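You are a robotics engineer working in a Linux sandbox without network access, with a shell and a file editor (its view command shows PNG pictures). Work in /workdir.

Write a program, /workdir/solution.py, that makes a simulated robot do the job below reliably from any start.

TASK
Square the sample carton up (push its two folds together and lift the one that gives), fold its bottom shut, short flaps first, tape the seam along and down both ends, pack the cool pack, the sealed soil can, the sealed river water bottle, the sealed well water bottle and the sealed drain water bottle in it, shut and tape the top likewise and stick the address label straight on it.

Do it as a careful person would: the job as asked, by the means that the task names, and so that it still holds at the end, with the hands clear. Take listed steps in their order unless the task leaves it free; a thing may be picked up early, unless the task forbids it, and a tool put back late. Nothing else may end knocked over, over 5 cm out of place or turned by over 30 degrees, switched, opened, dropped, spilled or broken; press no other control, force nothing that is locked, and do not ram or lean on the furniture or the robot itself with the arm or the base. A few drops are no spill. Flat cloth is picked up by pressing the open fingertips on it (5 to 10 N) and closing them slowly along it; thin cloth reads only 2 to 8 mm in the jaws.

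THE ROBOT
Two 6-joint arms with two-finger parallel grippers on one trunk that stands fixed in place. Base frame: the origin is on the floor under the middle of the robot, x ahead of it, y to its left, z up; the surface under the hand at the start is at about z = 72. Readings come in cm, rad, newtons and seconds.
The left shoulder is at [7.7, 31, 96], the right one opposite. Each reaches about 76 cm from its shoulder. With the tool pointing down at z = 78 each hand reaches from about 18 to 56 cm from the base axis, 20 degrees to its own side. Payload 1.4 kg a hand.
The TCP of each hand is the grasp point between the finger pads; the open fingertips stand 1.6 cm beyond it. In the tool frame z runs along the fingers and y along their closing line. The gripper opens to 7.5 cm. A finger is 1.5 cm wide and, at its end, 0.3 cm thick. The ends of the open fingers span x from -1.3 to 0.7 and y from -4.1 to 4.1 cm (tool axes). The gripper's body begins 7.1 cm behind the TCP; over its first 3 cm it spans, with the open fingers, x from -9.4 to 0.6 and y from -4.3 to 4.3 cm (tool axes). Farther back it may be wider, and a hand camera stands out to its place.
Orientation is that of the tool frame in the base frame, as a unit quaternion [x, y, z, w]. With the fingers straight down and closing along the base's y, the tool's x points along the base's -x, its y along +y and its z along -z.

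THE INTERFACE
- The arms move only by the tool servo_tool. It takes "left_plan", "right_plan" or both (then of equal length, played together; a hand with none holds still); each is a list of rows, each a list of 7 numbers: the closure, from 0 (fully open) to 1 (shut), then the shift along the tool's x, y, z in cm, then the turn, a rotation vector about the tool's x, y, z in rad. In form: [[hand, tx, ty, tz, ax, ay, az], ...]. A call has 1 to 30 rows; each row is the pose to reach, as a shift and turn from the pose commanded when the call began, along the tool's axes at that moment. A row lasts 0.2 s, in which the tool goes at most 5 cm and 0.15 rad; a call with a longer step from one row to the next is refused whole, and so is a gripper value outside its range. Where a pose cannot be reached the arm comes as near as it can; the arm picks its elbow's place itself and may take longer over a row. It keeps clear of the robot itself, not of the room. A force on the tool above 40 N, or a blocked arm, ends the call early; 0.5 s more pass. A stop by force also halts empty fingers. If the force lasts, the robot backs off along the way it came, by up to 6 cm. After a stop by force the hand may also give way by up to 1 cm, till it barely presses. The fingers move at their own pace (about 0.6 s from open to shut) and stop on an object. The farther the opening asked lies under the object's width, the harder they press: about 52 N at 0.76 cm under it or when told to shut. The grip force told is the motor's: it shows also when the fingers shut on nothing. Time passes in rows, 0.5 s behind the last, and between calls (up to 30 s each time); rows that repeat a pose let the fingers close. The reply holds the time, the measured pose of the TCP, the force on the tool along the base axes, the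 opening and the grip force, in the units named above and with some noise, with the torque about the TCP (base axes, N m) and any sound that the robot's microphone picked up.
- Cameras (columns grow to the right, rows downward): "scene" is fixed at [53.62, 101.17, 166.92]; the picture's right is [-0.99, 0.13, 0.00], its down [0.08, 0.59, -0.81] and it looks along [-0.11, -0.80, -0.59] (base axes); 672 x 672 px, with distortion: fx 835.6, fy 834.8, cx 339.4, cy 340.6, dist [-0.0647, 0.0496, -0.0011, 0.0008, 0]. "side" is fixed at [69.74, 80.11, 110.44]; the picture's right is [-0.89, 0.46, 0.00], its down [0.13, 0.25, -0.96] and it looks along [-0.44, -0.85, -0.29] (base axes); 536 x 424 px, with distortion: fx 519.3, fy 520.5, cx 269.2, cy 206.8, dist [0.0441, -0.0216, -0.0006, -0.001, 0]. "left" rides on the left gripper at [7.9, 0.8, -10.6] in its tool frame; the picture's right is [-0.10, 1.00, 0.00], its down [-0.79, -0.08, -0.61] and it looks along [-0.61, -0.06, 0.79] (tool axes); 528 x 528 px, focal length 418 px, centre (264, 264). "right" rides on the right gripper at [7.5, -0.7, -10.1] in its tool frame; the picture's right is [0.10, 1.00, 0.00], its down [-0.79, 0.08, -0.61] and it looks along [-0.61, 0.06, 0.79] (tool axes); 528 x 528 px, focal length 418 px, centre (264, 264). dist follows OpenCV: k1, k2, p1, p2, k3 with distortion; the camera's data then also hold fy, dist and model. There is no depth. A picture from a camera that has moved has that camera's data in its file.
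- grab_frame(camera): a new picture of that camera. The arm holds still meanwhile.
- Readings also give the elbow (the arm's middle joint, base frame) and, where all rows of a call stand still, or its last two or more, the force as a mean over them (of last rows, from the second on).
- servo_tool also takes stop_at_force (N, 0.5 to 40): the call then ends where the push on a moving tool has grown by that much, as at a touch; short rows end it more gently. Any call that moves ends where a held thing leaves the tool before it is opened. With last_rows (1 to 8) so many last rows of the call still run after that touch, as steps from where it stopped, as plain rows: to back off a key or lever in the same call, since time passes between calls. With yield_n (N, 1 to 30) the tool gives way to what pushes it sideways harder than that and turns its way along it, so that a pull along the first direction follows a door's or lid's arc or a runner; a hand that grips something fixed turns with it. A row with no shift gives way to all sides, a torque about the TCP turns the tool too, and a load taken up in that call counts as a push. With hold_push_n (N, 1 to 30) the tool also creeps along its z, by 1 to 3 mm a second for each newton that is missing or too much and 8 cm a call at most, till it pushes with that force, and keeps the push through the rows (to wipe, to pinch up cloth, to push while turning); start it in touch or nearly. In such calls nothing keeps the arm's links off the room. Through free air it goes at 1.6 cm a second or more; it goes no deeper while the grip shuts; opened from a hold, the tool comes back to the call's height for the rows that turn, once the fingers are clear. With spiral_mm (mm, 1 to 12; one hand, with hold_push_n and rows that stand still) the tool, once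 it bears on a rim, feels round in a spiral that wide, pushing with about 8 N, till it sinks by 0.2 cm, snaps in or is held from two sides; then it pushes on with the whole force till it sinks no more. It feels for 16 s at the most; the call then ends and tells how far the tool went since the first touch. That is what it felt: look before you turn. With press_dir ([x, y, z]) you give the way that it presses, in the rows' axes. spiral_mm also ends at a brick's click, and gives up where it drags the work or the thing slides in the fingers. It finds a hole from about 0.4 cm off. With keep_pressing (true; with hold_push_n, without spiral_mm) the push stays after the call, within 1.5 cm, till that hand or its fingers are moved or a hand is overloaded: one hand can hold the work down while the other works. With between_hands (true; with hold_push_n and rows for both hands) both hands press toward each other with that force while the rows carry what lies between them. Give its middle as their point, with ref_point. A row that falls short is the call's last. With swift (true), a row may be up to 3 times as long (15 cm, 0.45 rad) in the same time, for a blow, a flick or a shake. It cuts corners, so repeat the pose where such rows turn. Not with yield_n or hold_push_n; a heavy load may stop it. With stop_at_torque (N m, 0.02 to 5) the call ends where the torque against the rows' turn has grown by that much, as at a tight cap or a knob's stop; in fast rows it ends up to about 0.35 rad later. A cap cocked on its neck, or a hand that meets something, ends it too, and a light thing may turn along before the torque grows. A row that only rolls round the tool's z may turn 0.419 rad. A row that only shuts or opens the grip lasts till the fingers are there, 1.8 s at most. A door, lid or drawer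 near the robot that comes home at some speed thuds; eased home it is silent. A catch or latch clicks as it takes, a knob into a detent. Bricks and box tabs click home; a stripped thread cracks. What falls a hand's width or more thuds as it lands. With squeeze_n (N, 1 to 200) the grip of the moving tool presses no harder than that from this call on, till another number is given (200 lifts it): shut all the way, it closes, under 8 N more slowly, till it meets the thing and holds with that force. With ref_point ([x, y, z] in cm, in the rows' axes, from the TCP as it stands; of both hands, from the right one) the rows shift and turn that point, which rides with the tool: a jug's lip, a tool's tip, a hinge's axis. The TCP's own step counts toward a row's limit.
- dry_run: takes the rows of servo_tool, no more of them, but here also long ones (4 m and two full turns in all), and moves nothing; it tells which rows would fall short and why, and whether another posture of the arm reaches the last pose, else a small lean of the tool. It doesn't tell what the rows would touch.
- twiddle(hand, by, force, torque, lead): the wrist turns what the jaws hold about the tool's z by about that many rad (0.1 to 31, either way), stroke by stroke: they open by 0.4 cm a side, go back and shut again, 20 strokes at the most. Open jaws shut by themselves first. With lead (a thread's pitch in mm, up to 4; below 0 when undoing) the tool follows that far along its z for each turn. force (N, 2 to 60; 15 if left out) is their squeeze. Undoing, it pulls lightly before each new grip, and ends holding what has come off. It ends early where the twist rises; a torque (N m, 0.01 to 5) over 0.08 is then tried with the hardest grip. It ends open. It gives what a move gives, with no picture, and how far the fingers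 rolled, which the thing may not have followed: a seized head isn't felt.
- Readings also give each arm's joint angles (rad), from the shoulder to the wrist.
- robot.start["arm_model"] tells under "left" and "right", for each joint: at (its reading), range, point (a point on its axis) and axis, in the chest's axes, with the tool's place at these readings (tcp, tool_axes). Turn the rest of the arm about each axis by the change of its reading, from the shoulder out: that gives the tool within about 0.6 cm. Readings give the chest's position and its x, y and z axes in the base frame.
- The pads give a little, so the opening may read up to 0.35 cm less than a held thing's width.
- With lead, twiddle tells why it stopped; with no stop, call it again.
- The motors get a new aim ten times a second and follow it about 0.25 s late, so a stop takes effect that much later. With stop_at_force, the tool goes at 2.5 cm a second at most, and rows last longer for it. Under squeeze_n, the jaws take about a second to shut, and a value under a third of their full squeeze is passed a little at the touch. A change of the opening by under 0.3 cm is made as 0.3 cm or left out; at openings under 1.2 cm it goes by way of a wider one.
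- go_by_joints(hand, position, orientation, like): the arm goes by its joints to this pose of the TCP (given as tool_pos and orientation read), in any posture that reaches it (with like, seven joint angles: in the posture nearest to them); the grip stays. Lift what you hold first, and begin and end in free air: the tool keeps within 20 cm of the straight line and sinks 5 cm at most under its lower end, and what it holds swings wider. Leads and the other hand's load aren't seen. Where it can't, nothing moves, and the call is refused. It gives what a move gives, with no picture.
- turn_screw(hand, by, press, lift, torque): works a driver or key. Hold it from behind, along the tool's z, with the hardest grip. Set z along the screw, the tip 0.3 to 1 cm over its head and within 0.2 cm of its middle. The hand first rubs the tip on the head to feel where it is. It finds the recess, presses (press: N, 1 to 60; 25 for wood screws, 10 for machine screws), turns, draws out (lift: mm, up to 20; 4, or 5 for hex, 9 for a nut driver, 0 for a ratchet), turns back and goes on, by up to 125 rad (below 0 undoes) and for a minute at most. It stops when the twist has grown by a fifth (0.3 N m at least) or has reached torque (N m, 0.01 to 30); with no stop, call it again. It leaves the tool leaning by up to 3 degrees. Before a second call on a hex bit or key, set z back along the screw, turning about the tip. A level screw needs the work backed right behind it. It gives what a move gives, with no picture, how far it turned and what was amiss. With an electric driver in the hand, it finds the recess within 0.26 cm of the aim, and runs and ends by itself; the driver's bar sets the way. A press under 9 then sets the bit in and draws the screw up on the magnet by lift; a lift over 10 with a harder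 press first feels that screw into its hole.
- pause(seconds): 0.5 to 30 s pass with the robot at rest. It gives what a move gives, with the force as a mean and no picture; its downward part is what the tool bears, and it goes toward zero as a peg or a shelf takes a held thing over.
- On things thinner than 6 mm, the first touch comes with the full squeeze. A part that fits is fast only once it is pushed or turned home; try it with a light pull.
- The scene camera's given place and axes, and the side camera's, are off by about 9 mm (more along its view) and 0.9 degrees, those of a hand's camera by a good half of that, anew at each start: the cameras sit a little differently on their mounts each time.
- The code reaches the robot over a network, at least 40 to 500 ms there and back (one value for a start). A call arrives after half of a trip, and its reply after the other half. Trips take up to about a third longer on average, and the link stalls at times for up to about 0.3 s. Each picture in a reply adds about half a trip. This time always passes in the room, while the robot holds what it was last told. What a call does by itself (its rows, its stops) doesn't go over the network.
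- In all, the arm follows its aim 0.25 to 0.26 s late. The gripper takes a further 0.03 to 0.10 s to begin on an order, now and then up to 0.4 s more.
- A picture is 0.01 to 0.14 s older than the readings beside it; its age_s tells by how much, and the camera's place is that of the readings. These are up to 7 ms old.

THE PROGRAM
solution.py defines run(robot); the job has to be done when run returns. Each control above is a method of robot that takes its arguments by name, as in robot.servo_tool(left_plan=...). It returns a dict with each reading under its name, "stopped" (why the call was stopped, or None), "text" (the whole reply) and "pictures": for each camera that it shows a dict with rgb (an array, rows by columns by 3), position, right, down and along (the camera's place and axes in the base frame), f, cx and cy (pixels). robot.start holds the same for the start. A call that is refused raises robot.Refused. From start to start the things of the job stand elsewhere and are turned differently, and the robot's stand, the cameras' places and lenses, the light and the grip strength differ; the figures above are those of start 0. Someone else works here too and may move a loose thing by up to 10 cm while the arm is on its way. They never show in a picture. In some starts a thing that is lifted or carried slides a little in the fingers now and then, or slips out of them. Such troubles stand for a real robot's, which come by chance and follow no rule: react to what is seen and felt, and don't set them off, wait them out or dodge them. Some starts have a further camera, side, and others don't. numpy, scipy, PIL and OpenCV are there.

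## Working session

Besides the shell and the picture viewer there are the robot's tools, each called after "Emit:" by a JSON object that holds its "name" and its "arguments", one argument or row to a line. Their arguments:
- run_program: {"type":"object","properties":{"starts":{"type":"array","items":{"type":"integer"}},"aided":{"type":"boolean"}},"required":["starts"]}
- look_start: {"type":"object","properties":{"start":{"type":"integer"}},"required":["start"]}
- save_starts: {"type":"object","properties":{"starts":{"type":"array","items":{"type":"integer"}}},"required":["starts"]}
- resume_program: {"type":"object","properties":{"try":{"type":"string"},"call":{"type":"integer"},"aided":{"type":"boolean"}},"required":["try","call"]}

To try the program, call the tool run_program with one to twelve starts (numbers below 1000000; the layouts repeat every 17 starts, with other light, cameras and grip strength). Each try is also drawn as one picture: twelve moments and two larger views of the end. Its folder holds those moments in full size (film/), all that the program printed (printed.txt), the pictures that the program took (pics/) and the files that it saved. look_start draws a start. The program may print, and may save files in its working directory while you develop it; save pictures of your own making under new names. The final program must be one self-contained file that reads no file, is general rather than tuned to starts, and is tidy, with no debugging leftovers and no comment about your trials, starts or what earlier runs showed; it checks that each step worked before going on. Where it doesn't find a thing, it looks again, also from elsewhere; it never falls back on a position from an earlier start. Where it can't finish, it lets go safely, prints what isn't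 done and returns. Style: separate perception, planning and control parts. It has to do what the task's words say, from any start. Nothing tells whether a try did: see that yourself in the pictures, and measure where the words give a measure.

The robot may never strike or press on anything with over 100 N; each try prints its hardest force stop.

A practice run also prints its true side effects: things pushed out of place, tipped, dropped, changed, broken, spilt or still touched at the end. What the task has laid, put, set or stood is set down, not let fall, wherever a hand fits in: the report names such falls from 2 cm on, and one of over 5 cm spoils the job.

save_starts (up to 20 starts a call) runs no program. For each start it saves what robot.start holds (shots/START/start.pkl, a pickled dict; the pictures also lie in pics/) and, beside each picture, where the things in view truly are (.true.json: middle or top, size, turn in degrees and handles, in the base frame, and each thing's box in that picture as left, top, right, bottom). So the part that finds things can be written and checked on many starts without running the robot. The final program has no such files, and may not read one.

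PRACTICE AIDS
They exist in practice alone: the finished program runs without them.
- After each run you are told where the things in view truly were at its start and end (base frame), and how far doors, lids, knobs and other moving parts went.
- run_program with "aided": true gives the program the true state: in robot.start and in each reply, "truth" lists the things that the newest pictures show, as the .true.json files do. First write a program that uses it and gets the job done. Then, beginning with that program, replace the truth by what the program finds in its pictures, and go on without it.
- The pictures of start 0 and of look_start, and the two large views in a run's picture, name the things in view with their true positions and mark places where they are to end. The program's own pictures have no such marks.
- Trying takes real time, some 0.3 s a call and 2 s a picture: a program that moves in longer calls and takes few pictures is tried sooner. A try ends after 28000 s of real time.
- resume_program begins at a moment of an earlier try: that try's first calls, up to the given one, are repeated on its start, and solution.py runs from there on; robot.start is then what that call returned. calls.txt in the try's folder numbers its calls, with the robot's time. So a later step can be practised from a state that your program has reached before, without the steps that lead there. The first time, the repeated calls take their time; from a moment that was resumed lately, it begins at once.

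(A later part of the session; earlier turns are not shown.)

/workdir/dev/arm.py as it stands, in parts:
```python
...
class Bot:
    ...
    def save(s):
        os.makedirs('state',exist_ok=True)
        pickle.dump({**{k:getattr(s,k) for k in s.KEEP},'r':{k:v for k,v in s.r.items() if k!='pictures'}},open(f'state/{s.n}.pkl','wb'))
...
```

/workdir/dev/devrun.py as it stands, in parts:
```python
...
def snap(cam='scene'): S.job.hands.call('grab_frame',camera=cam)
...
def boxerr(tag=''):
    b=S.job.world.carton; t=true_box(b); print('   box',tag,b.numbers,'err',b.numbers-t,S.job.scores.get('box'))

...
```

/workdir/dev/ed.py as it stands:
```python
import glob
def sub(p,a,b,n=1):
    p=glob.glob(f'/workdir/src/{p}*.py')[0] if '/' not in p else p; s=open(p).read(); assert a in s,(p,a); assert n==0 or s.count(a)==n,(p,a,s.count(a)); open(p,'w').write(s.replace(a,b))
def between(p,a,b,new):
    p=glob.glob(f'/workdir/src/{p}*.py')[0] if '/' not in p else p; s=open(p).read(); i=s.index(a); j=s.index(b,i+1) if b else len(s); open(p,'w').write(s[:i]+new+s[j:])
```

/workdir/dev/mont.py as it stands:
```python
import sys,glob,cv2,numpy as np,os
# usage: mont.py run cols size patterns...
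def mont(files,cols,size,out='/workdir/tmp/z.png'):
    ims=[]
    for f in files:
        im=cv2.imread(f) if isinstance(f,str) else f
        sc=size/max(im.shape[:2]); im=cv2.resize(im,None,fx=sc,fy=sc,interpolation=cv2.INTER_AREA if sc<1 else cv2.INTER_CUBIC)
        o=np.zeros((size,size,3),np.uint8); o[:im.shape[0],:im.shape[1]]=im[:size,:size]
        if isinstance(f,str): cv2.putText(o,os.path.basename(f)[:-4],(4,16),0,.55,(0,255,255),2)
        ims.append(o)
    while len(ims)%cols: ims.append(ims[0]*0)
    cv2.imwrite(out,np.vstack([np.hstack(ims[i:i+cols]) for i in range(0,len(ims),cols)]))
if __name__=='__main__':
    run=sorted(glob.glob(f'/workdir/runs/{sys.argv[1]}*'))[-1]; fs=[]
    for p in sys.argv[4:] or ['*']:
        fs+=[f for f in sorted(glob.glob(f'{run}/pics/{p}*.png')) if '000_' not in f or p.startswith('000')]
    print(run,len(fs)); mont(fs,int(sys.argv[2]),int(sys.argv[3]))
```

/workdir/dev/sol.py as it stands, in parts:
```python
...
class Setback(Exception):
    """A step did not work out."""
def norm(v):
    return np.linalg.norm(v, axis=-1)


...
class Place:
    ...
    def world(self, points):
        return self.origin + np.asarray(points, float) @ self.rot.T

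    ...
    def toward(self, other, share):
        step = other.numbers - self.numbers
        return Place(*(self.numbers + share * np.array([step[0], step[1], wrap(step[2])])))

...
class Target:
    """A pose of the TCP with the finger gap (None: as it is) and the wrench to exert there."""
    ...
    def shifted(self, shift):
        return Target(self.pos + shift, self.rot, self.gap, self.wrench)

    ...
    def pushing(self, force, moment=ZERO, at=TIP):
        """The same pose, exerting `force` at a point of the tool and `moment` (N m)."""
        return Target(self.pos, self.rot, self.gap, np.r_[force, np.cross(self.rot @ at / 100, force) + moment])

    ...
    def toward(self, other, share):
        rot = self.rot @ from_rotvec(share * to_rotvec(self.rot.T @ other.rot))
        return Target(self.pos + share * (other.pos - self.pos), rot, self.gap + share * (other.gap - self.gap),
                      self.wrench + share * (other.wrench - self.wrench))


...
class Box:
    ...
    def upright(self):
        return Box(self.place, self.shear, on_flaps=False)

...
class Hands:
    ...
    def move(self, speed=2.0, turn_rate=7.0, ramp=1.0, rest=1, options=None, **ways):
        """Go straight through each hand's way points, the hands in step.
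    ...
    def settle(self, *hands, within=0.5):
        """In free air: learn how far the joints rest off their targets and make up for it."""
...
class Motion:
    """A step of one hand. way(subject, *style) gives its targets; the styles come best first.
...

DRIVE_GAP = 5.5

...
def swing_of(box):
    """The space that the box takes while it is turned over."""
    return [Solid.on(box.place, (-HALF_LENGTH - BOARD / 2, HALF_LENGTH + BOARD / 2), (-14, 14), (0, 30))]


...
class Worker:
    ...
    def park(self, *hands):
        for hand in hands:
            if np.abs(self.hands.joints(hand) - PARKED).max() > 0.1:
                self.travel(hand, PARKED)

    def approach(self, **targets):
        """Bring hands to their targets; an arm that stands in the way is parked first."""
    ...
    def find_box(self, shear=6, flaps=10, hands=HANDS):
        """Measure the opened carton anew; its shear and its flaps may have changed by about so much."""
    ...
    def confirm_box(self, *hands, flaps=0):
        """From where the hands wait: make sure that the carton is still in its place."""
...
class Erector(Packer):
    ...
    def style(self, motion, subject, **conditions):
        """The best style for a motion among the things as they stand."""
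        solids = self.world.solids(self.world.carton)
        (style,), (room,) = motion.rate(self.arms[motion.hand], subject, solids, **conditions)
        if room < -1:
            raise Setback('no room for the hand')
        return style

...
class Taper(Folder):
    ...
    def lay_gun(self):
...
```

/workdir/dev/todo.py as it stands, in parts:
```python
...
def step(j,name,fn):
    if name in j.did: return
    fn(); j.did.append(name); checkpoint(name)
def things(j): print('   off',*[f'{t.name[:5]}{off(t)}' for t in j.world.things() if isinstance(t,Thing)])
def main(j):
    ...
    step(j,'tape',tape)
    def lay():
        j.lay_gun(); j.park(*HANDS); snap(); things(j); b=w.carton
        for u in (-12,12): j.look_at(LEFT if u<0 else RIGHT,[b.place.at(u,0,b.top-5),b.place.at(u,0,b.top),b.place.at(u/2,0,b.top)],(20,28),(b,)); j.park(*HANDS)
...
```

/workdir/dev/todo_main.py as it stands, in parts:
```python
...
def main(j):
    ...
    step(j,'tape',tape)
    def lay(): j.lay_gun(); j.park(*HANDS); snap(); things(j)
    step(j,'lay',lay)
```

View /workdir/tmp/z.png

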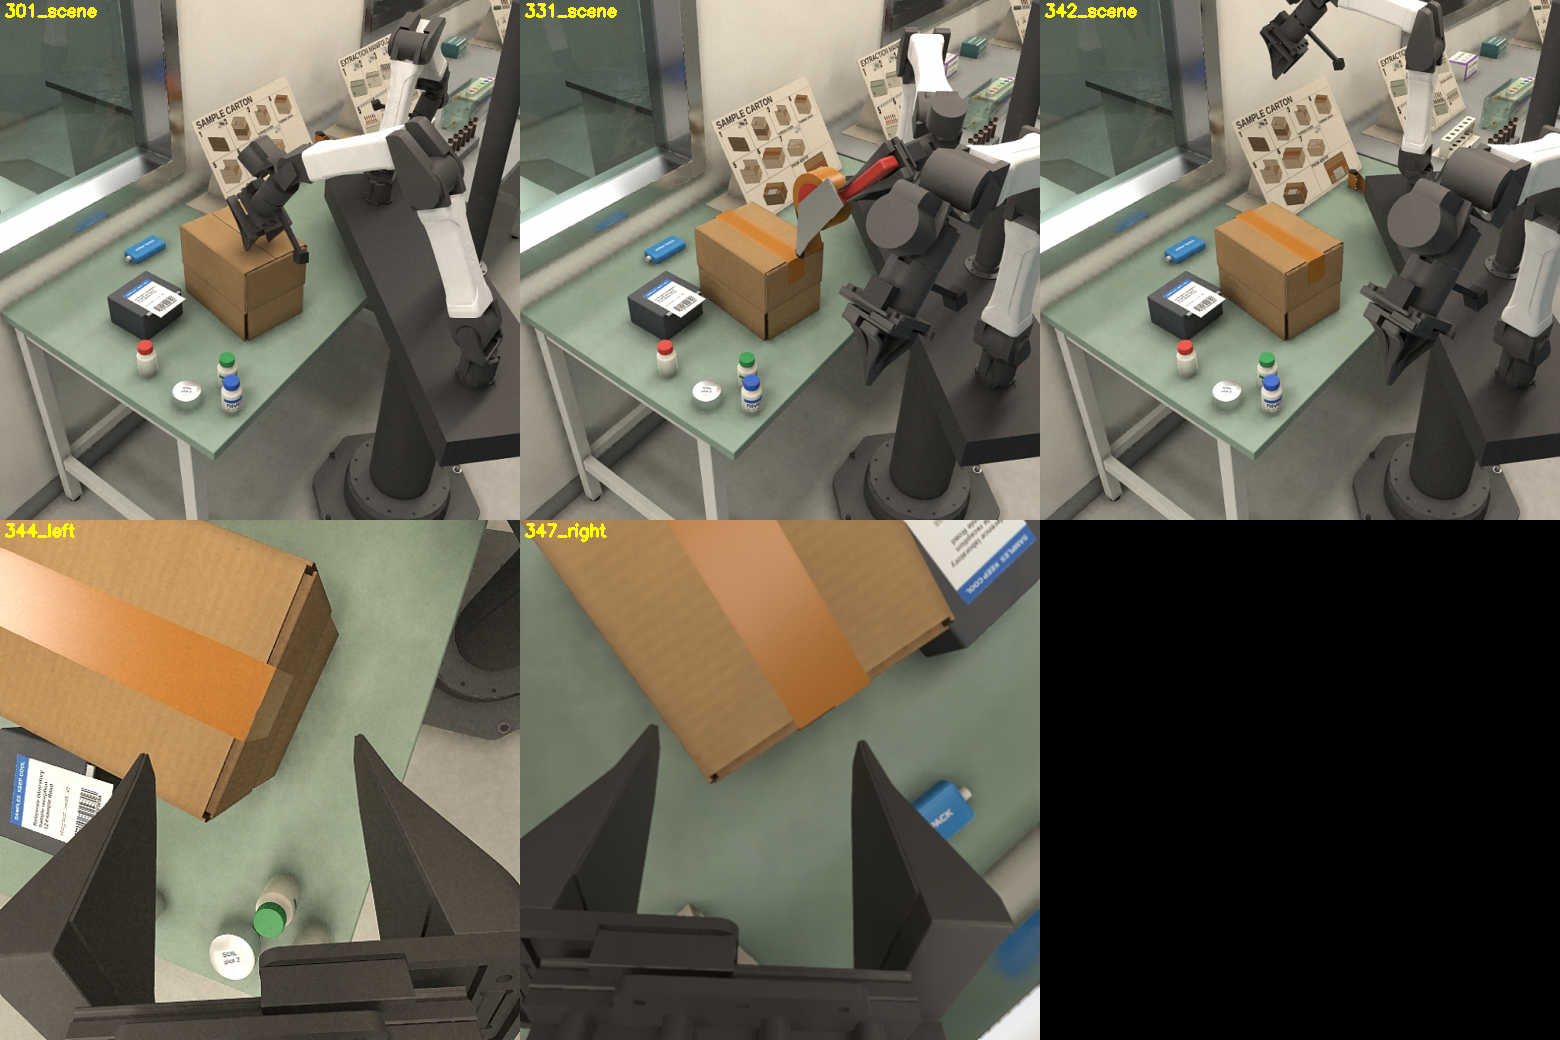

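```bash
cd /workdir; rm -f tmp/z.png; python3 - <<'EOF'
from PIL import Image
p='runs/092_start0/pics/'
a=Image.open(p+'344_left.png').crop((190,100,350,260)).resize((480,480),Image.LANCZOS)
b=Image.open(p+'342_scene.png').crop((215,250,405,440)).resize((480,480),Image.LANCZOS)
c=Image.open(p+'347_right.png').crop((230,100,390,260)).resize((480,480),Image.LANCZOS)
o=Image.new('RGB',(1440,480)); [o.paste(x,(480*i,0)) for i,x in enumerate((a,b,c))]; o.save('tmp/z.png')
EOF
```

```text
(no output)
```

View /workdir/tmp/z.png

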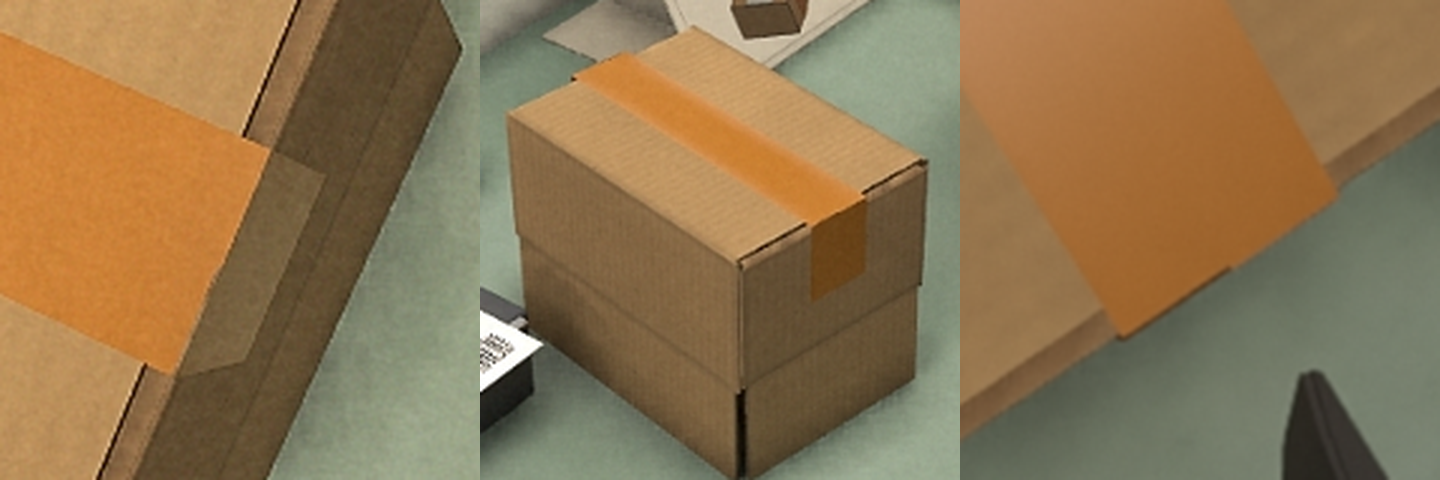

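```bash
cd /workdir; sed -n '/^class Box/,$p' src/b_things.py; sed -n '/^class Target/,$p' src/a_geometry.py
```

```text
class Box:
    """The opened carton. It lies on a long wall, stands on its lower flaps or stands on its shut bottom."""

    name = 'carton'

    def __init__(self, place, shear, lying=False, on_flaps=True):
        self.place, self.shear, self.lying, self.on_flaps = place, shear, lying, on_flaps
        self.angles = dict.fromkeys(SIDES, 0.0)                     # of the upper flaps; 90 is shut

    @property
    def middle(self):
        """The height of the walls' middle."""
        return FLAT_SIDE if self.on_flaps else LONG_HINGE + BOARD / 2

    @property
    def top(self):
        """The height of the upper face when it is shut."""
        return self.middle + LONG_HINGE + BOARD / 2

    @property
    def numbers(self):
        return np.array([*self.place.numbers, self.shear, *self.angles.values()])

    def like(self, numbers):
        box = Box(Place(*numbers[:3]), numbers[3], self.lying, self.on_flaps)
        box.angles = dict(zip(SIDES, numbers[4:]))
        return box

    def at(self, place=None, shear=None, angles=None):
        return self.like([*(place or self.place).numbers, shear or self.shear, *(angles or self.angles.values())])

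    def upright(self):
        return Box(self.place, self.shear, on_flaps=False)

    def panels(self):
        """The walls, with the lower flaps, and the upper flaps."""
        a, b, panels = HALF_LENGTH * X, HALF_WIDTH * heading(self.shear), []
        for side, middle, along in zip(SIDES, (a, b, -a, -b), (b, -a, -b, a)):
            hinge, out, angle = LONG_HINGE if side % 180 else SHORT_HINGE, np.cross(unit(along), Z), self.angles[side]
            panels += [panel(middle, along, out, Z, -hinge - (FLAP if self.on_flaps else BOARD / 2), hinge),
                       panel(middle + hinge * Z, along - 0.35 * unit(along), cos(angle) * out + sin(angle) * Z,
                             cos(angle) * Z - sin(angle) * out, 0, FLAP)]
        if not self.on_flaps:
            panels.append(panel(-LONG_HINGE * Z, a, Z, Y, -HALF_WIDTH, HALF_WIDTH))
        rot = self.place.rot @ spin(0, math.pi / 2 * self.lying)
        centre = self.place.origin + (rot @ b + BOARD / 2 * Z if self.lying else self.middle * Z)
        return [Solid(centre + rot @ solid.centre, solid.half, rot @ solid.rot) for solid in panels]

    def pieces(self):
        return [solid.centre + (CORNERS * solid.half) @ solid.rot.T for solid in self.panels()]

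    def solids(self):
        corners = self.place.local(np.vstack(self.pieces()))
        return [Solid.on(self.place, *np.c_[corners.min(0), corners.max(0)])]

    def on_flap(self, side, angle, radius, along=0.0, proud=0.0):
        """A point on an upper flap at this angle, and the way that folds the flap further."""
        out = heading(self.place.yaw + side)
        half, hinge = (HALF_WIDTH, LONG_HINGE) if side % 180 else (HALF_LENGTH, SHORT_HINGE)
        push = -cos(angle) * out - sin(angle) * Z
        return (self.place.at(0, 0, self.middle + hinge) + half * out + along * np.cross(Z, out)
                + radius * (cos(angle) * Z - sin(angle) * out) - proud * push), push


class Target:
    """A pose of the TCP with the finger gap (None: as it is) and the wrench to exert there."""

    def __init__(self, pos, rot, gap=None, wrench=np.zeros(6)):
        self.pos, self.rot, self.gap, self.wrench = np.array(pos, float), rot, gap, wrench

    @classmethod
    def tip(cls, point, rot, gap=None, offset=TIP):
        """The pose that brings a point of the tool, by default the fingertips, to `point`."""
        return cls(np.asarray(point, float) - rot @ offset, rot, gap)

    def point(self, offset=TIP):
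        return self.pos + self.rot @ offset

    def shifted(self, shift):
        return Target(self.pos + shift, self.rot, self.gap, self.wrench)

    def raised(self, height):
        return self.shifted(height * Z)

    def backed(self, distance):
        return self.shifted(-distance * self.rot[:, 2])

    def opened(self, gap):
        return Target(self.pos, self.rot, gap, self.wrench)

    def slack(self):
        return Target(self.pos, self.rot, self.gap)

    def pushing(self, force, moment=ZERO, at=TIP):
        """The same pose, exerting `force` at a point of the tool and `moment` (N m)."""
        return Target(self.pos, self.rot, self.gap, np.r_[force, np.cross(self.rot @ at / 100, force) + moment])

    def carried(self, source, goal):
        """This pose after what it holds has gone from one place to another."""
        change = goal.rot @ source.rot.T
        wrench = np.r_[change @ self.wrench[:3], change @ self.wrench[3:]]
        return Target(goal.world(source.local(self.pos)), change @ self.rot, self.gap, wrench)

    def toward(self, other, share):
        rot = self.rot @ from_rotvec(share * to_rotvec(self.rot.T @ other.rot))
        return Target(self.pos + share * (other.pos - self.pos), rot, self.gap + share * (other.gap - self.gap),
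                      self.wrench + share * (other.wrench - self.wrench))
```

```bash
cd /workdir; cat src/l_erect.py | sed -n '36,$p'; sed -n '/^class Place/,/^class Solid/p' src/a_geometry.py; grep -n "^def aim" -A12 src/a_geometry.py; grep -n "^SIDES\|^RIGHT_END\|LEFT_END, " src/*.py | head -3
```

```text
    def pop_open(self, flat, start):
        """Press the right fold against the left fingertip and lift it. Returns the carton's place if it gave.

        Only a push near the seam between the two layers opens the carton; a lower one clamps it shut.
        """
        hands = self.hands
        hands.skim(RIGHT, start, -8 * flat.u)
        touch = Target.tip(hands.pose(RIGHT).point(), start.rot)
        flat, lifted = flat.moved(flat.local(touch.point())[0] - 0.2 - FLAT_ENDS[1]), touch.raised(2.5)
        hands.move(0.5, right=[touch.pushing(-3 * flat.u), lifted.pushing(-5 * flat.u)])
        if hands.lag(RIGHT) @ flat.u > -1.2:
            hands.move(0.6, right=[lifted.pushing(-16 * flat.u), prising(flat, 22, start.rot),
                                           prising(flat, 38, start.rot)])
            if norm(hands.pose(RIGHT).point() - flat.at(FLAT_ENDS[0])) < 38.1:
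                return flat
            hands.move(0.6, right=[lifted.pushing(-3 * flat.u), touch.pushing(-3 * flat.u)])
        else:
            hands.move(0.6, right=lifted.shifted(2 * flat.u))
        hands.move(0.6, right=touch.shifted(2 * flat.u + 0.5 * Z))
        return None

    def square_up(self):
        """Push the flat carton's folds together and lift the right one, till the tube stays open."""
        hands, flat = self.hands, self.world.carton.place
        stop, lift = self.way(STOP_FOLD, flat), self.way(LIFT_FOLD, flat)
        self.approach(left=stop[0], right=lift[0])
        self.confirm(self.world.carton, *HANDS)
        hands.move(1.0, left=stop[1].raised(1.3), right=lift[1].raised(1.3))
        hands.move(CREEP, left=stop[1].raised(-0.6), right=lift[1].raised(-0.6))
        floor, rot = hands.pose(RIGHT).point()[2], lift[0].rot
        hands.move(CREEP, left=stop[1].shifted(hands.lag(LEFT) - 0.9 * Z), right=lift[1].raised(floor - TABLE_Z + 1.2))
        for height in (0.84, 0.98, 0.7, 0.9, 0.6):
            opened = self.pop_open(flat, Target.tip([*hands.targets[RIGHT].point()[:2], floor + height], rot))
            if opened:
                break
        else:
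            raise Setback('the fold does not give')
        self.world.carton = Box(opened, TUBE_SHEAR, lying=True)
        hands.move(1.0, right=[prising(opened, angle, rot) for angle in range(50, 111, 15)])
        back = [(angle, 15.9) for angle in range(100, 49, -10)] + [(42, 17.5), (40, 21)]
        hands.move(1.0, right=[Target.tip(fold_arc(opened, *stop), rot) for stop in back])
        hands.move(left=[stop[1].raised(2), stop[0].raised(8).shifted(-3 * flat.u)],
                   right=Target.tip(fold_arc(opened, 45, 27), rot))

    def stand_up(self):
        """Lift the lying tube by a bottom flap and stand it on its top flaps at the work place."""
        hands, lying = self.hands, self.world.carton
        _, hand, (dip, skew, roll), standing = plan_raising(self.world, self.arms, lying, self.work,
                                                            self.world.solids(lying))
        fork, foot = fork_flap(lying, dip, skew, roll), lying_like(standing)
        self.approach(**{hand: fork[0]})
        self.confirm_box(hand)
        hands.move(1.2, **{hand: fork[1:]})
        hands.grip(hand, 0)
        if hands.gap(hand) < 0.12:
            raise Setback('the flap is not in the fingers')
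        hands.move(1.5, 5, **{hand: carry_tube(lying, standing, skew, roll)})
        hands.grip(hand, 2.0)
        upright = raised_flap(foot, 88, 72, skew, roll).opened(3.5)
        hands.move(1.0, **{hand: [upright, upright.raised(FORK_DEPTH + 3)]})
        self.world.carton = standing

    def hold_square(self):
        """Pinch both short flaps, shear the tube far beyond square and hold it square at the work place."""
        hands, box = self.hands, self.world.carton
        self.approach(**{hand: pinch_end(box, hand).opened(5).raised(6) for hand in HANDS})
        self.confirm_box(*HANDS)
        hands.move(1.2, **{hand: pinch_end(box, hand).opened(5) for hand in HANDS})
        hands.move(rest=4, **{hand: pinch_end(box, hand) for hand in HANDS})
        if min(map(hands.gap, HANDS)) < 0.12:
            raise Setback('a short flap is not in the fingers')
        stages = [box.at(box.place.toward(self.work, 0.5), (box.shear + 90) / 2)] + [
            box.at(self.work.moved(yaw=yaw), shear) for yaw, shear in ((0, 90), (-26, 144), (-4, 98), (0, 92))]
        hands.move(1.2, 5, **{hand: [pinch_end(stage, hand) for stage in stages] for hand in HANDS})
        lag = sum(map(hands.lag, HANDS)) / 2
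        self.world.carton = box.at(self.work.moved(v=0.7 * lag @ self.work.v), 90)

class Place:
    """A position and direction on the table, with level axes u and v."""

    def __init__(self, x=0.0, y=0.0, yaw=0.0):
        self.origin = np.array([x, y, TABLE_Z], float)
        self.yaw = float(yaw)
        self.rot = spin(2, math.radians(yaw))
        self.u, self.v = self.rot[:, 0], self.rot[:, 1]

    @property
    def numbers(self):
        return np.array([*self.origin[:2], self.yaw])

    def at(self, u, v=0.0, height=0.0):
        return self.origin + u * self.u + v * self.v + height * Z

    def world(self, points):
        return self.origin + np.asarray(points, float) @ self.rot.T

    def local(self, points):
        return (np.asarray(points, float) - self.origin) @ self.rot

    def aim(self, head, dip, roll=0):
        return aim(self.yaw + head, dip, roll)

    def moved(self, u=0.0, v=0.0, yaw=0.0):
        return Place(*self.at(u, v)[:2], self.yaw + yaw)

    def toward(self, other, share):
        step = other.numbers - self.numbers
        return Place(*(self.numbers + share * np.array([step[0], step[1], wrap(step[2])])))

    def distance(self, other):
        return float(norm(self.origin - other.origin))


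class Solid:
88:def aim(head, dip, roll=0):
89-    """Tool orientation: fingers point to `head`, `dip` below level; unrolled, they close level."""
90-    return spin(2, np.radians(head)) @ spin(1, np.radians(90 + np.asarray(dip))) @ spin(2, np.radians(roll))
91-
92-
93-def grid(*axes):
94-    return np.array(list(itertools.product(*axes)), float)
95-
96-
97-class Place:
98-    """A position and direction on the table, with level axes u and v."""
99-
100-    def __init__(self, x=0.0, y=0.0, yaw=0.0):
src/b_things.py:177:RIGHT_END, FAR_SIDE, LEFT_END, NEAR_SIDE = SIDES = (0, 90, 180, 270)        # the walls, by the way they face
src/f_motions.py:118:END = {LEFT: LEFT_END, RIGHT: RIGHT_END}
src/f_motions.py:131:    point, push = box.on_flap(LEFT_END, angle, 6.1, 0.5, 0.2)
```

```bash
cd /workdir/dev; python3 - <<'EOF'
from ed import *
between('f_',"DRIVE_GAP = 5.5",None,'''# The axis's height at the start of each quarter turn, while it turns, and at its end.
QUARTER_TURNS = (11.8, 15.6, HALF_WIDTH + BOARD / 2), (HALF_WIDTH + BOARD / 2, 11.8, 6.6)


def drive(place, height, twist, dip, middle):
    """The left hand's open fingertips on the left wall, turned about the box's length."""
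    return Target.tip(place.at(-END_U - 0.3, 0, height), turn(place.u, middle + twist) @ place.aim(0, dip), 5.5)


def pivot(place, height, head, dip, roll):
    return Target.tip(place.at(END_U + 0.3, 0, height), place.aim(180 - head, dip, roll), 0)


DRIVE = Motion(LEFT, lambda box, *style: [drive(box.place, height, twist, *style) for height, twist in (
    (8.3, 45), (6.6, -45), (15.6, 0))], (25, 30, 35), (0, 10, -10))
PIVOT = Motion(RIGHT, lambda box, *style: [pivot(box.place, 12, *style).shifted(2.5 * box.place.u)] + [
    pivot(box.place, height, *style) for height in (6.6, 15.6)], (20, 35, 50, 65), (30, 45, 55), (0, 30, 60, 90))
''')
open('../src/o_turn.py','w').write('''

class Turner(Taper):
    """Turning the carton over between both hands."""

    SQUEEZE, CARTON_WEIGHT = 6.0, 1.0

    def turn_over(self):
        """Two quarter turns about the carton's length, with a new hold between them, bring it onto its bottom."""
        hands, box = self.hands, self.world.carton
        styles = [self.style(motion, box, work=swing_of(box)) for motion in (DRIVE, PIVOT)]

        def clamp(place, height, twist, off=0.0, squeeze=0.0, lift=0.0):
            targets = drive(place, height, twist, *styles[0]), pivot(place, height, *styles[1])
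            return {hand: target.shifted(OUTWARD[hand] * off * place.u).pushing(lift * Z - OUTWARD[hand] * squeeze * place.u)
                    for hand, target in zip(HANDS, targets)}

        place, firm = box.place, {'squeeze': self.SQUEEZE, 'lift': self.CARTON_WEIGHT / 2}
        self.approach(**clamp(place, QUARTER_TURNS[0][0], 45, off=4.5))
        self.confirm_box(*HANDS)
        for start, lifted, end in QUARTER_TURNS:
            hands.move(1.2, **clamp(place, start, 45, off=1.5))
            hands.settle(*HANDS, within=0.3)
            hands.move(CREEP, **clamp(place, start, 45))
            hands.move(ramp=0.7, **clamp(place, start, 45, squeeze=self.SQUEEZE))
            self.check_clamp(place)
            goal = place.toward(self.work, 0.5) if place is box.place else self.work
            for stage in ((place, lifted, 45), (goal, lifted, -45), (goal, end + 1, -45)):
                hands.move(0.8, 4, **clamp(*stage, **firm))
                self.check_clamp(stage[0])
            hands.move(CREEP, **clamp(goal, end - 0.2, -45, squeeze=self.SQUEEZE))
            hands.move(ramp=0.7, **clamp(goal, end, -45))
            hands.move(0.8, **clamp(goal, end + 0.3, -45, off=2.5))
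            place = goal
        self.world.carton = box.at(place, angles=[0] * 4).upright()
        hands.move(1.5, **clamp(place, 12, 0, off=5))

    def check_clamp(self, place):
        lag = self.hands.lag(RIGHT) - self.hands.lag(LEFT)
        if abs(lag @ place.u) > 2.2 or norm(lag) > 4:
            raise Setback('the carton is not between the hands')
''')
sub('z_','Taper','Turner')
between('./todo.py',"    def lay():",None,"""    def lay(): j.lay_gun(); j.park(*HANDS); snap(); things(j)
    step(j,'lay',lay)
    def turn(): j.find_box(2,2); boxerr(); j.turn_over(); snap(); j.find_box(2,10); boxerr()
    step(j,'turn',turn)
""")
EOF
./build; cat ../src/z_*
```

```text
class Job(Turner):
    pass
```

Emit:
{"name": "resume_program", "arguments": {
  "try": "092_start0",
  "call": 292,
  "aided": true
}}

```text
start 0: the program ran to its end; ended at 843 s after 36 calls; force stops 0; side effects: none; picture: runs/093_start0/film.png
truly, at the start (base frame, cm): sample carton middle [33.1, -17.5, 72.2], turned -135.0 degrees; cool pack middle [42.3, 8.6, 73.2], turned 6.0 degrees; sample carton inside top [29.9, -14.4, 80.3], turned -135.0 degrees; sealed soil can middle [56.1, 17.0, 73.6], turned 168.0 degrees; sealed river water bottle middle [47.8, 19.6, 75.8], turned -160.0 degrees; sealed well water bottle middle [51.8, 4.6, 75.8], turned -162.0 degrees; sealed drain water bottle middle [63.6, 8.0, 75.8], turned 31.0 degrees; address label middle [61.7, -6.6, 79.5], turned -135.0 degrees; sample carton left top flap middle [41.8, -21.2, 72.8], turned to 0.0 degrees (shut 90.0, open 0.0); sample carton front top flap middle [39.5, -24.0, 72.2], turned to 0.0 degrees (shut 90.0, open 0.0); sample carton left wall middle [35.6, -15.1, 72.8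], turned to 2.0 degrees (shut 90.0, open 0.0); sample carton back top flap middle [28.2, -35.3, 73.1], turned to 0.0 degrees (shut 90.0, open 0.0); sample carton left bottom flap middle [29.4, -8.9, 72.8], turned to 0.0 degrees (shut 90.0, open 0.0); sample carton back wall middle [21.8, -28.8, 73.1], turned to 178.0 degrees (shut 90.0, open 0.0); sample carton front bottom flap middle [26.6, -11.1, 72.2], turned to 0.0 degrees (shut 90.0, open 0.0); sample carton back bottom flap middle [15.3, -22.4, 73.1], turned to 0.0 degrees (shut 90.0, open 0.0)
truly, at the end (base frame, cm): sample carton middle [41.9, -11.8, 88.5], turned -66.0 degrees; cool pack middle [64.6, -33.7, 73.2], turned 41.0 degrees; sample carton inside top [45.9, -10.0, 80.4], turned -66.0 degrees; sealed soil can middle [56.1, 17.0, 73.6], turned 168.0 degrees; sealed river water bottle middle [47.8, 19.6, 75.8], turned -160.0 degrees; sealed well water bottle middle [48.0, 13.6, 75.8], turned -166.0 degrees; sealed drain water bottle middle [63.6, 8.0, 75.8], turned 31.0 degrees; address label middle [61.7, -6.6, 79.5], turned -135.0 degrees; sample carton left wall middle [37.1, -1.2, 80.3], turned to 89.6 degrees (shut 90.0, open 0.0); sample carton left top flap middle [29.1, -4.7, 80.3], turned to -1.1 degrees (shut 90.0, open 0.0); sample carton left bottom flap middle [43.0, -3.0, 80.4], turned to 89.8 degrees (shut 90.0, open 0.0); sample carton front bottom flap middle [46.5, -9.7, 84.5], turned to 90.1 degrees (shut 90.0, open 0.0); sample carton front top flap middle [33.5, -15.6, 88.5], turned to 0.6 degrees (shut 90.0, open 0.0); sample carton back bottom flap middle [46.5, -9.8, 76.2], turned to 90.0 degrees (shut 90.0, open 0.0); sample carton back wall middle [41.9, -11.9, 72.2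], turned to 90.4 degrees (shut 90.0, open 0.0); sample carton back top flap middle [33.6, -15.7, 72.3], turned to 1.2 degrees (shut 90.0, open 0.0)
truly, parts that move: sample carton left top flap turns from 90 (shut) to 0 (open) degrees: 0 at the start, -1.2 to 0 on the way, -1.1 at the end; sample carton front top flap turns from 90 (shut) to 0 (open) degrees: 0 at the start, 0 to 0.6 on the way, 0.6 at the end; sample carton left wall turns from 90 (shut) to 0 (open) degrees: 2 at the start, 2 to 89.6 on the way, 89.6 at the end; sample carton back top flap turns from 90 (shut) to 0 (open) degrees: 0 at the start, 0 to 1.2 on the way, 1.2 at the end; sample carton left bottom flap turns from 90 (shut) to 0 (open) degrees: 0 at the start, 0 to 90 on the way, 89.8 at the end; sample carton back wall turns from 90 (shut) to 0 (open) degrees: 178 at the start, 90.4 to 178 on the way, 90.4 at the end; sample carton front bottom flap turns from 90 (shut) to 0 (open) degrees: 0 at the start, 0 to 90.3 on the way, 90.1 at the end; sample carton back bottom flap turns from 90 (shut) to 0 (open) degrees: 0 at the start, 0 to 90.3 on the way, 90 at the end
```

```bash
cd /workdir; cut -c1-200 runs/093_start0/log.txt | tail -52; rm -f tmp/z.png;  python3 dev/mont.py 093_start0 3 420
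```

```text
resume (np.float64(0.16834785415917755), '/workdir/runs/092_start0/state/292.pkl', 292)
#294 look_at:2152 R 33,-21,110 e0.1,-0.1,-0.1 a1 g7.5 
   T [36.1, -16.8, 85.1] yaw -55 tilt 90 | Bb=90 Bw=90 Fb=90 Lb=90 Lw=90 Rb=90 Rw=90
   box  [ 42.1 -12.6 -56.1  91.   90.1  91.4  90.   90.2] err [-0.8 -0.4 -1.1  1.4  0.1  1.1  0.   0. ] (np.float64(0.9071428571428571), 2)
#296 approach:2125 L 33,1,84 e-0.9,0.5,-1.2 a2 g5.5 
#297 approach:2125 L 33,1,84 e0.0,-0.2,0.1 a0 g5.5 
#298 approach:2125 R 51,-27,85 e0.2,0.4,0.4 a1 g0.0 
#299 approach:2125 R 51,-26,84 e0.2,0.4,0.4 a1 g0.0 
#300 approach:2125 R 51,-26,84 e-0.2,0.1,-0.7 a0 g0.0 
#304 turn_over:2743 L 34,-1,84 e0.3,-0.3,0.1 a0 g5.5 | R 50,-24,84 e-0.0,0.1,-0.7 a0 g0.0 
#305 turn_over:2744 L 34,-1,84 e0.1,0.0,0.0 a0 g5.5 | R 50,-24,84 e-0.4,0.2,-0.3 a1 g0.0 
#306 turn_over:2745 L 35,-2,84 e0.0,-0.1,0.1 a0 g5.5 | R 49,-23,84 e-0.3,0.1,-0.2 a0 g0.0 
#307 turn_over:2746 L 35,-2,84 e0.1,-0.1,0.1 a1 g5.5 F3,-5,0 | R 49,-23,84 e-0.5,0.3,0.1 a1 g0.0 F-3,5,0 
#308 turn_over:2750 L 35,-2,88 e0.2,-0.0,0.3 a1 g5.5 F3,-5,0 | R 49,-23,88 e-0.4,0.3,-0.2 a1 g0.0 F-3,5,0 
   T [37.1, -15.6, 91.9] yaw -56 tilt 119 |
#309 turn_over:2750 L 36,-2,88 e0.3,0.1,-0.0 a2 g5.5 F3,-5,0 | R 48,-23,88 e-0.6,0.4,-0.2 a2 g0.0 F-3,5,0 
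   T [37.1, -15.0, 92.8] yaw -57 tilt 127 |
#310 turn_over:2750 L 36,-2,81 e0.7,0.3,0.1 a2 g5.5 F3,-5,0 | R 48,-23,81 e-0.8,0.4,0.4 a2 g0.0 F-3,5,0 
   T [41.6, -12.1, 89.9] yaw -58 tilt 172 |
#311 turn_over:2752 L 36,-2,80 e0.8,0.3,0.1 a2 g5.5 F3,-5,0 | R 48,-23,80 e-0.8,0.4,0.5 a2 g0.0 F-3,5,0 
   T [42.2, -11.7, 88.8] yaw -58 tilt 177 |
#312 turn_over:2753 L 36,-2,80 e0.5,0.3,-0.2 a1 g5.5 | R 48,-23,80 e-0.5,0.3,0.1 a1 g0.0 
   T [42.7, -11.4, 88.5] yaw -58 tilt 180 |
#313 turn_over:2754 L 34,0,81 e-0.0,0.4,-0.6 a1 g5.5 | R 50,-25,81 e0.2,0.2,0.6 a1 g0.0 
#314 turn_over:2743 L 35,-1,80 e-0.2,0.2,-0.2 a1 g5.5 | R 49,-24,80 e-0.3,0.1,-0.0 a1 g0.0 
#315 turn_over:2744 L 35,-1,80 e-0.1,-0.0,-0.1 a1 g5.5 
#316 turn_over:2745 L 36,-2,80 e0.1,-0.2,0.3 a1 g5.5 | R 48,-23,80 e-0.3,0.1,-0.0 a1 g0.0 
#317 turn_over:2746 L 36,-2,80 e0.2,-0.1,0.0 a0 g5.5 F3,-5,0 | R 48,-23,80 e-0.5,0.3,-0.0 a1 g0.0 F-3,5,0 
#318 turn_over:2750 L 36,-2,84 e0.4,-0.1,0.3 a1 g5.5 F3,-5,0 | R 48,-23,84 e-0.2,0.3,-0.0 a1 g0.0 F-3,5,0 
   T [41.5, -12.3, 91.5] yaw -59 tilt 166 |
#319 turn_over:2750 L 36,-1,84 e0.9,0.4,0.3 a3 g5.5 F3,-5,0 | R 48,-23,84 e-0.6,0.4,-0.3 a1 g0.0 F-3,5,0 
   T [42.4, -11.2, 91.4] yaw -60 tilt 178 |
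#320 turn_over:2750 L 36,-1,80 e1.0,0.1,1.8 a5 g5.5 F3,-5,0 | R 48,-23,80 e-0.4,0.2,0.7 a0 g0.0 F-3,5,0 
   T [42.8, -11.5, 88.5] yaw -60 tilt 180 |
#321 turn_over:2752 L 36,-1,78 e1.4,0.0,2.1 a6 g5.5 F3,-5,0 | R 48,-23,78 e-0.6,0.1,0.5 a2 g0.0 F-3,5,0 
   T [41.9, -11.9, 88.5] yaw -66 tilt 180 |
#322 turn_over:2753 L 36,-1,79 e0.9,0.3,0.7 a3 g5.5 | R 48,-23,79 e-0.7,0.1,0.1 a2 g0.0 
#323 turn_over:2754 L 35,1,79 e0.1,0.4,-0.4 a1 g5.5 | R 49,-25,79 e-0.1,0.1,0.5 a1 g0.0 
#324 turn_over:2757 L 33,3,84 e0.5,0.2,0.0 a1 g5.5 | R 51,-27,84 e-0.0,-0.1,0.5 a1 g0.0 
#327 look_at:2152 R 33,-21,114 e0.4,0.0,0.3 a1 g7.5 
   box  [ 38.4 -13.7 -66.1  90.1  16.6   7.2   7.5   2.2] err [ -3.5  -1.9  -0.1 -65.9   nan   6.6   8.6   1. ] (np.float64(0.7570977917981072), 2)
== checkpoint 328 turn t=842
== checkpoint 328 end t=842
/workdir/runs/093_start0 8
```

```bash
cd /workdir; sed -n '/^def locate_box/,/^def calibrate/p' src/d_*.py | head -90; grep -n "DRIVE\|PIVOT\|swing_of" src/*.py | cut -c1-150
```

```text
def locate_box(box, pictures, spread, scale=3):
    """The box whose silhouette and outline fit the pictures, and the share of the outline that does.

    spread: how far each of the box's numbers may have changed.
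    """
    start, spread = box.numbers, np.array(spread, float)
    votes = [np.select([picture.classes == CARD, among(picture.classes, {DARK, HIDDEN})], [1.0, 0.0], -1.0)
             * (scale * max(10, picture.depth(box.place.at(0, 0, 10))) / picture.focal[0]) ** 2 for picture in pictures]
    votes = [cv2.resize(vote, tuple(np.array(vote.shape[::-1]) // scale), interpolation=cv2.INTER_AREA) for vote in votes]

    def area(steps):
        pieces = np.array(box.like(start + steps * spread).pieces())
        return sum((vote * silhouette(picture, pieces, scale)).sum()
                   for picture, vote in zip(pictures, votes)) - 2 * steps @ steps

    steps = np.zeros(len(start))
    best, moves = area(steps), np.eye(len(start))[spread > 0]
    for size in (1, 0.5, 0.25, 0.12):
        for _ in range(8):
            before = best
            for move in np.vstack([moves, -moves]) * size:
                trial = area(steps + move)
                if trial > best:
                    best, steps = trial, steps + move
            if best == before:
                break
    numbers, quality = fit_outlines(lambda trial: [(box.like(trial).pieces(), {CARD}, SEEN - {CARD, DARK})],
                                    start + steps * spread, spread / 2, pictures)
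    return box.like(numbers), quality


def find_table(survey):
    """The rectangle of the table top, with u pointing away from the robot."""
    green = cv2.morphologyEx((survey.votes(0.0, {TABLE}) > 0.3).astype(np.uint8), cv2.MORPH_OPEN, np.ones((5, 5)))
    _, labels = cv2.connectedComponents(green)
    areas = np.bincount(labels[norm(survey.points) < 80]) * survey.CELL ** 2
    top = survey.points[np.isin(labels, 1 + np.flatnonzero(areas[1:] > 60))]
    if not len(top):
        raise Setback('no table in sight')
    centre, sizes, angle = cv2.minAreaRect(top.astype(np.float32))
    return Table(Place(*centre, wrap(angle + (90 if sizes[0] > sizes[1] else 0), 180)), np.sort(sizes) / 2)


# ---- calibration

OFFSET_SPREAD = np.radians([1.0, 1.0, 1.3, 2.4, 2.2, 2.4])
MOUNT_SPREAD = np.r_[[0.45] * 3, np.radians([0.35] * 3)]
FINGER_ENDS = np.array([[0.5, -4.0, 1.6], [0.5, 4.0, 1.6]])       # open, as the hand's camera sees them


def finger_ends(pictures):
    """The pixels of the open fingers' ends, which alone stay put in all pictures of a hand."""
    still = np.all([among(picture.classes, DULL | {HIDDEN}) for picture in pictures], 0).astype(np.uint8)
    _, labels = cv2.connectedComponents(cv2.morphologyEx(still, cv2.MORPH_OPEN, np.ones((3, 3))))
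    ends = []
    for columns in (slice(60, 250), slice(280, 470)):
        y, x = np.nonzero(labels[150:300, columns] == labels[-20, labels.shape[1] // 2])
        ends.append([columns.start + x[y < y.min() + 4].mean(), 150 + y.min()] if len(y) else [np.nan] * 2)
    return np.array(ends)


def sight(thing, picture):
    """Where one uncalibrated picture shows a thing whose place is roughly known, or None."""
    yaws = thing.place.yaw + np.arange(-12, 13, 3) if thing.period else None
    survey = Survey([picture], thing.place.origin, 6 + thing.radius)
    place, score = survey.search(thing, yaws, norm(survey.points - thing.place.origin[:2]) < 6)
    if score < (0.3 if thing.period else 0.55):
        return None
    place, quality = measure(thing, place, [picture])
    return place if quality > 0.6 else None


def consensus(thing, surveys):
    """The place on which most of the single pictures' surveys agree, or None."""
    finds = [(place, score) for place, score in (survey.search(thing) for survey in surveys) if score > 0.5]
    groups = [[(other, score) for other, score in finds if other.distance(place) < 6] for place, _ in finds]
    if not groups:
        return None
    group = max(groups, key=lambda members: sum(score ** 2 for _, score in members))
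    return Place(*np.median([place.origin[:2] for place, _ in group], 0))


def calibrate(eyes, pictures, sightings):
src/f_motions.py:283:DRIVE = Motion(LEFT, lambda box, *style: [drive(box.place, height, twist, *style) for height, twist in (
src/f_motions.py:285:PIVOT = Motion(RIGHT, lambda box, *style: [pivot(box.place, 12, *style).shifted(2.5 * box.place.u)] + [
src/g_layout.py:33:def swing_of(box):
src/g_layout.py:47:    turning = [(motion, {'work': swing_of(box)}) for motion in (DRIVE, PIVOT)]
src/g_layout.py:57:        zone = np.vstack([as_spheres(place.world(floor), BERTH), DRIVE.sweep(box.at(place), DRIVE.styles[0]),
src/g_layout.py:58:                          PIVOT.sweep(box.at(place), (50, 45, 30))])
src/o_turn.py:11:        styles = [self.style(motion, box, work=swing_of(box)) for motion in (DRIVE, PIVOT)]
```

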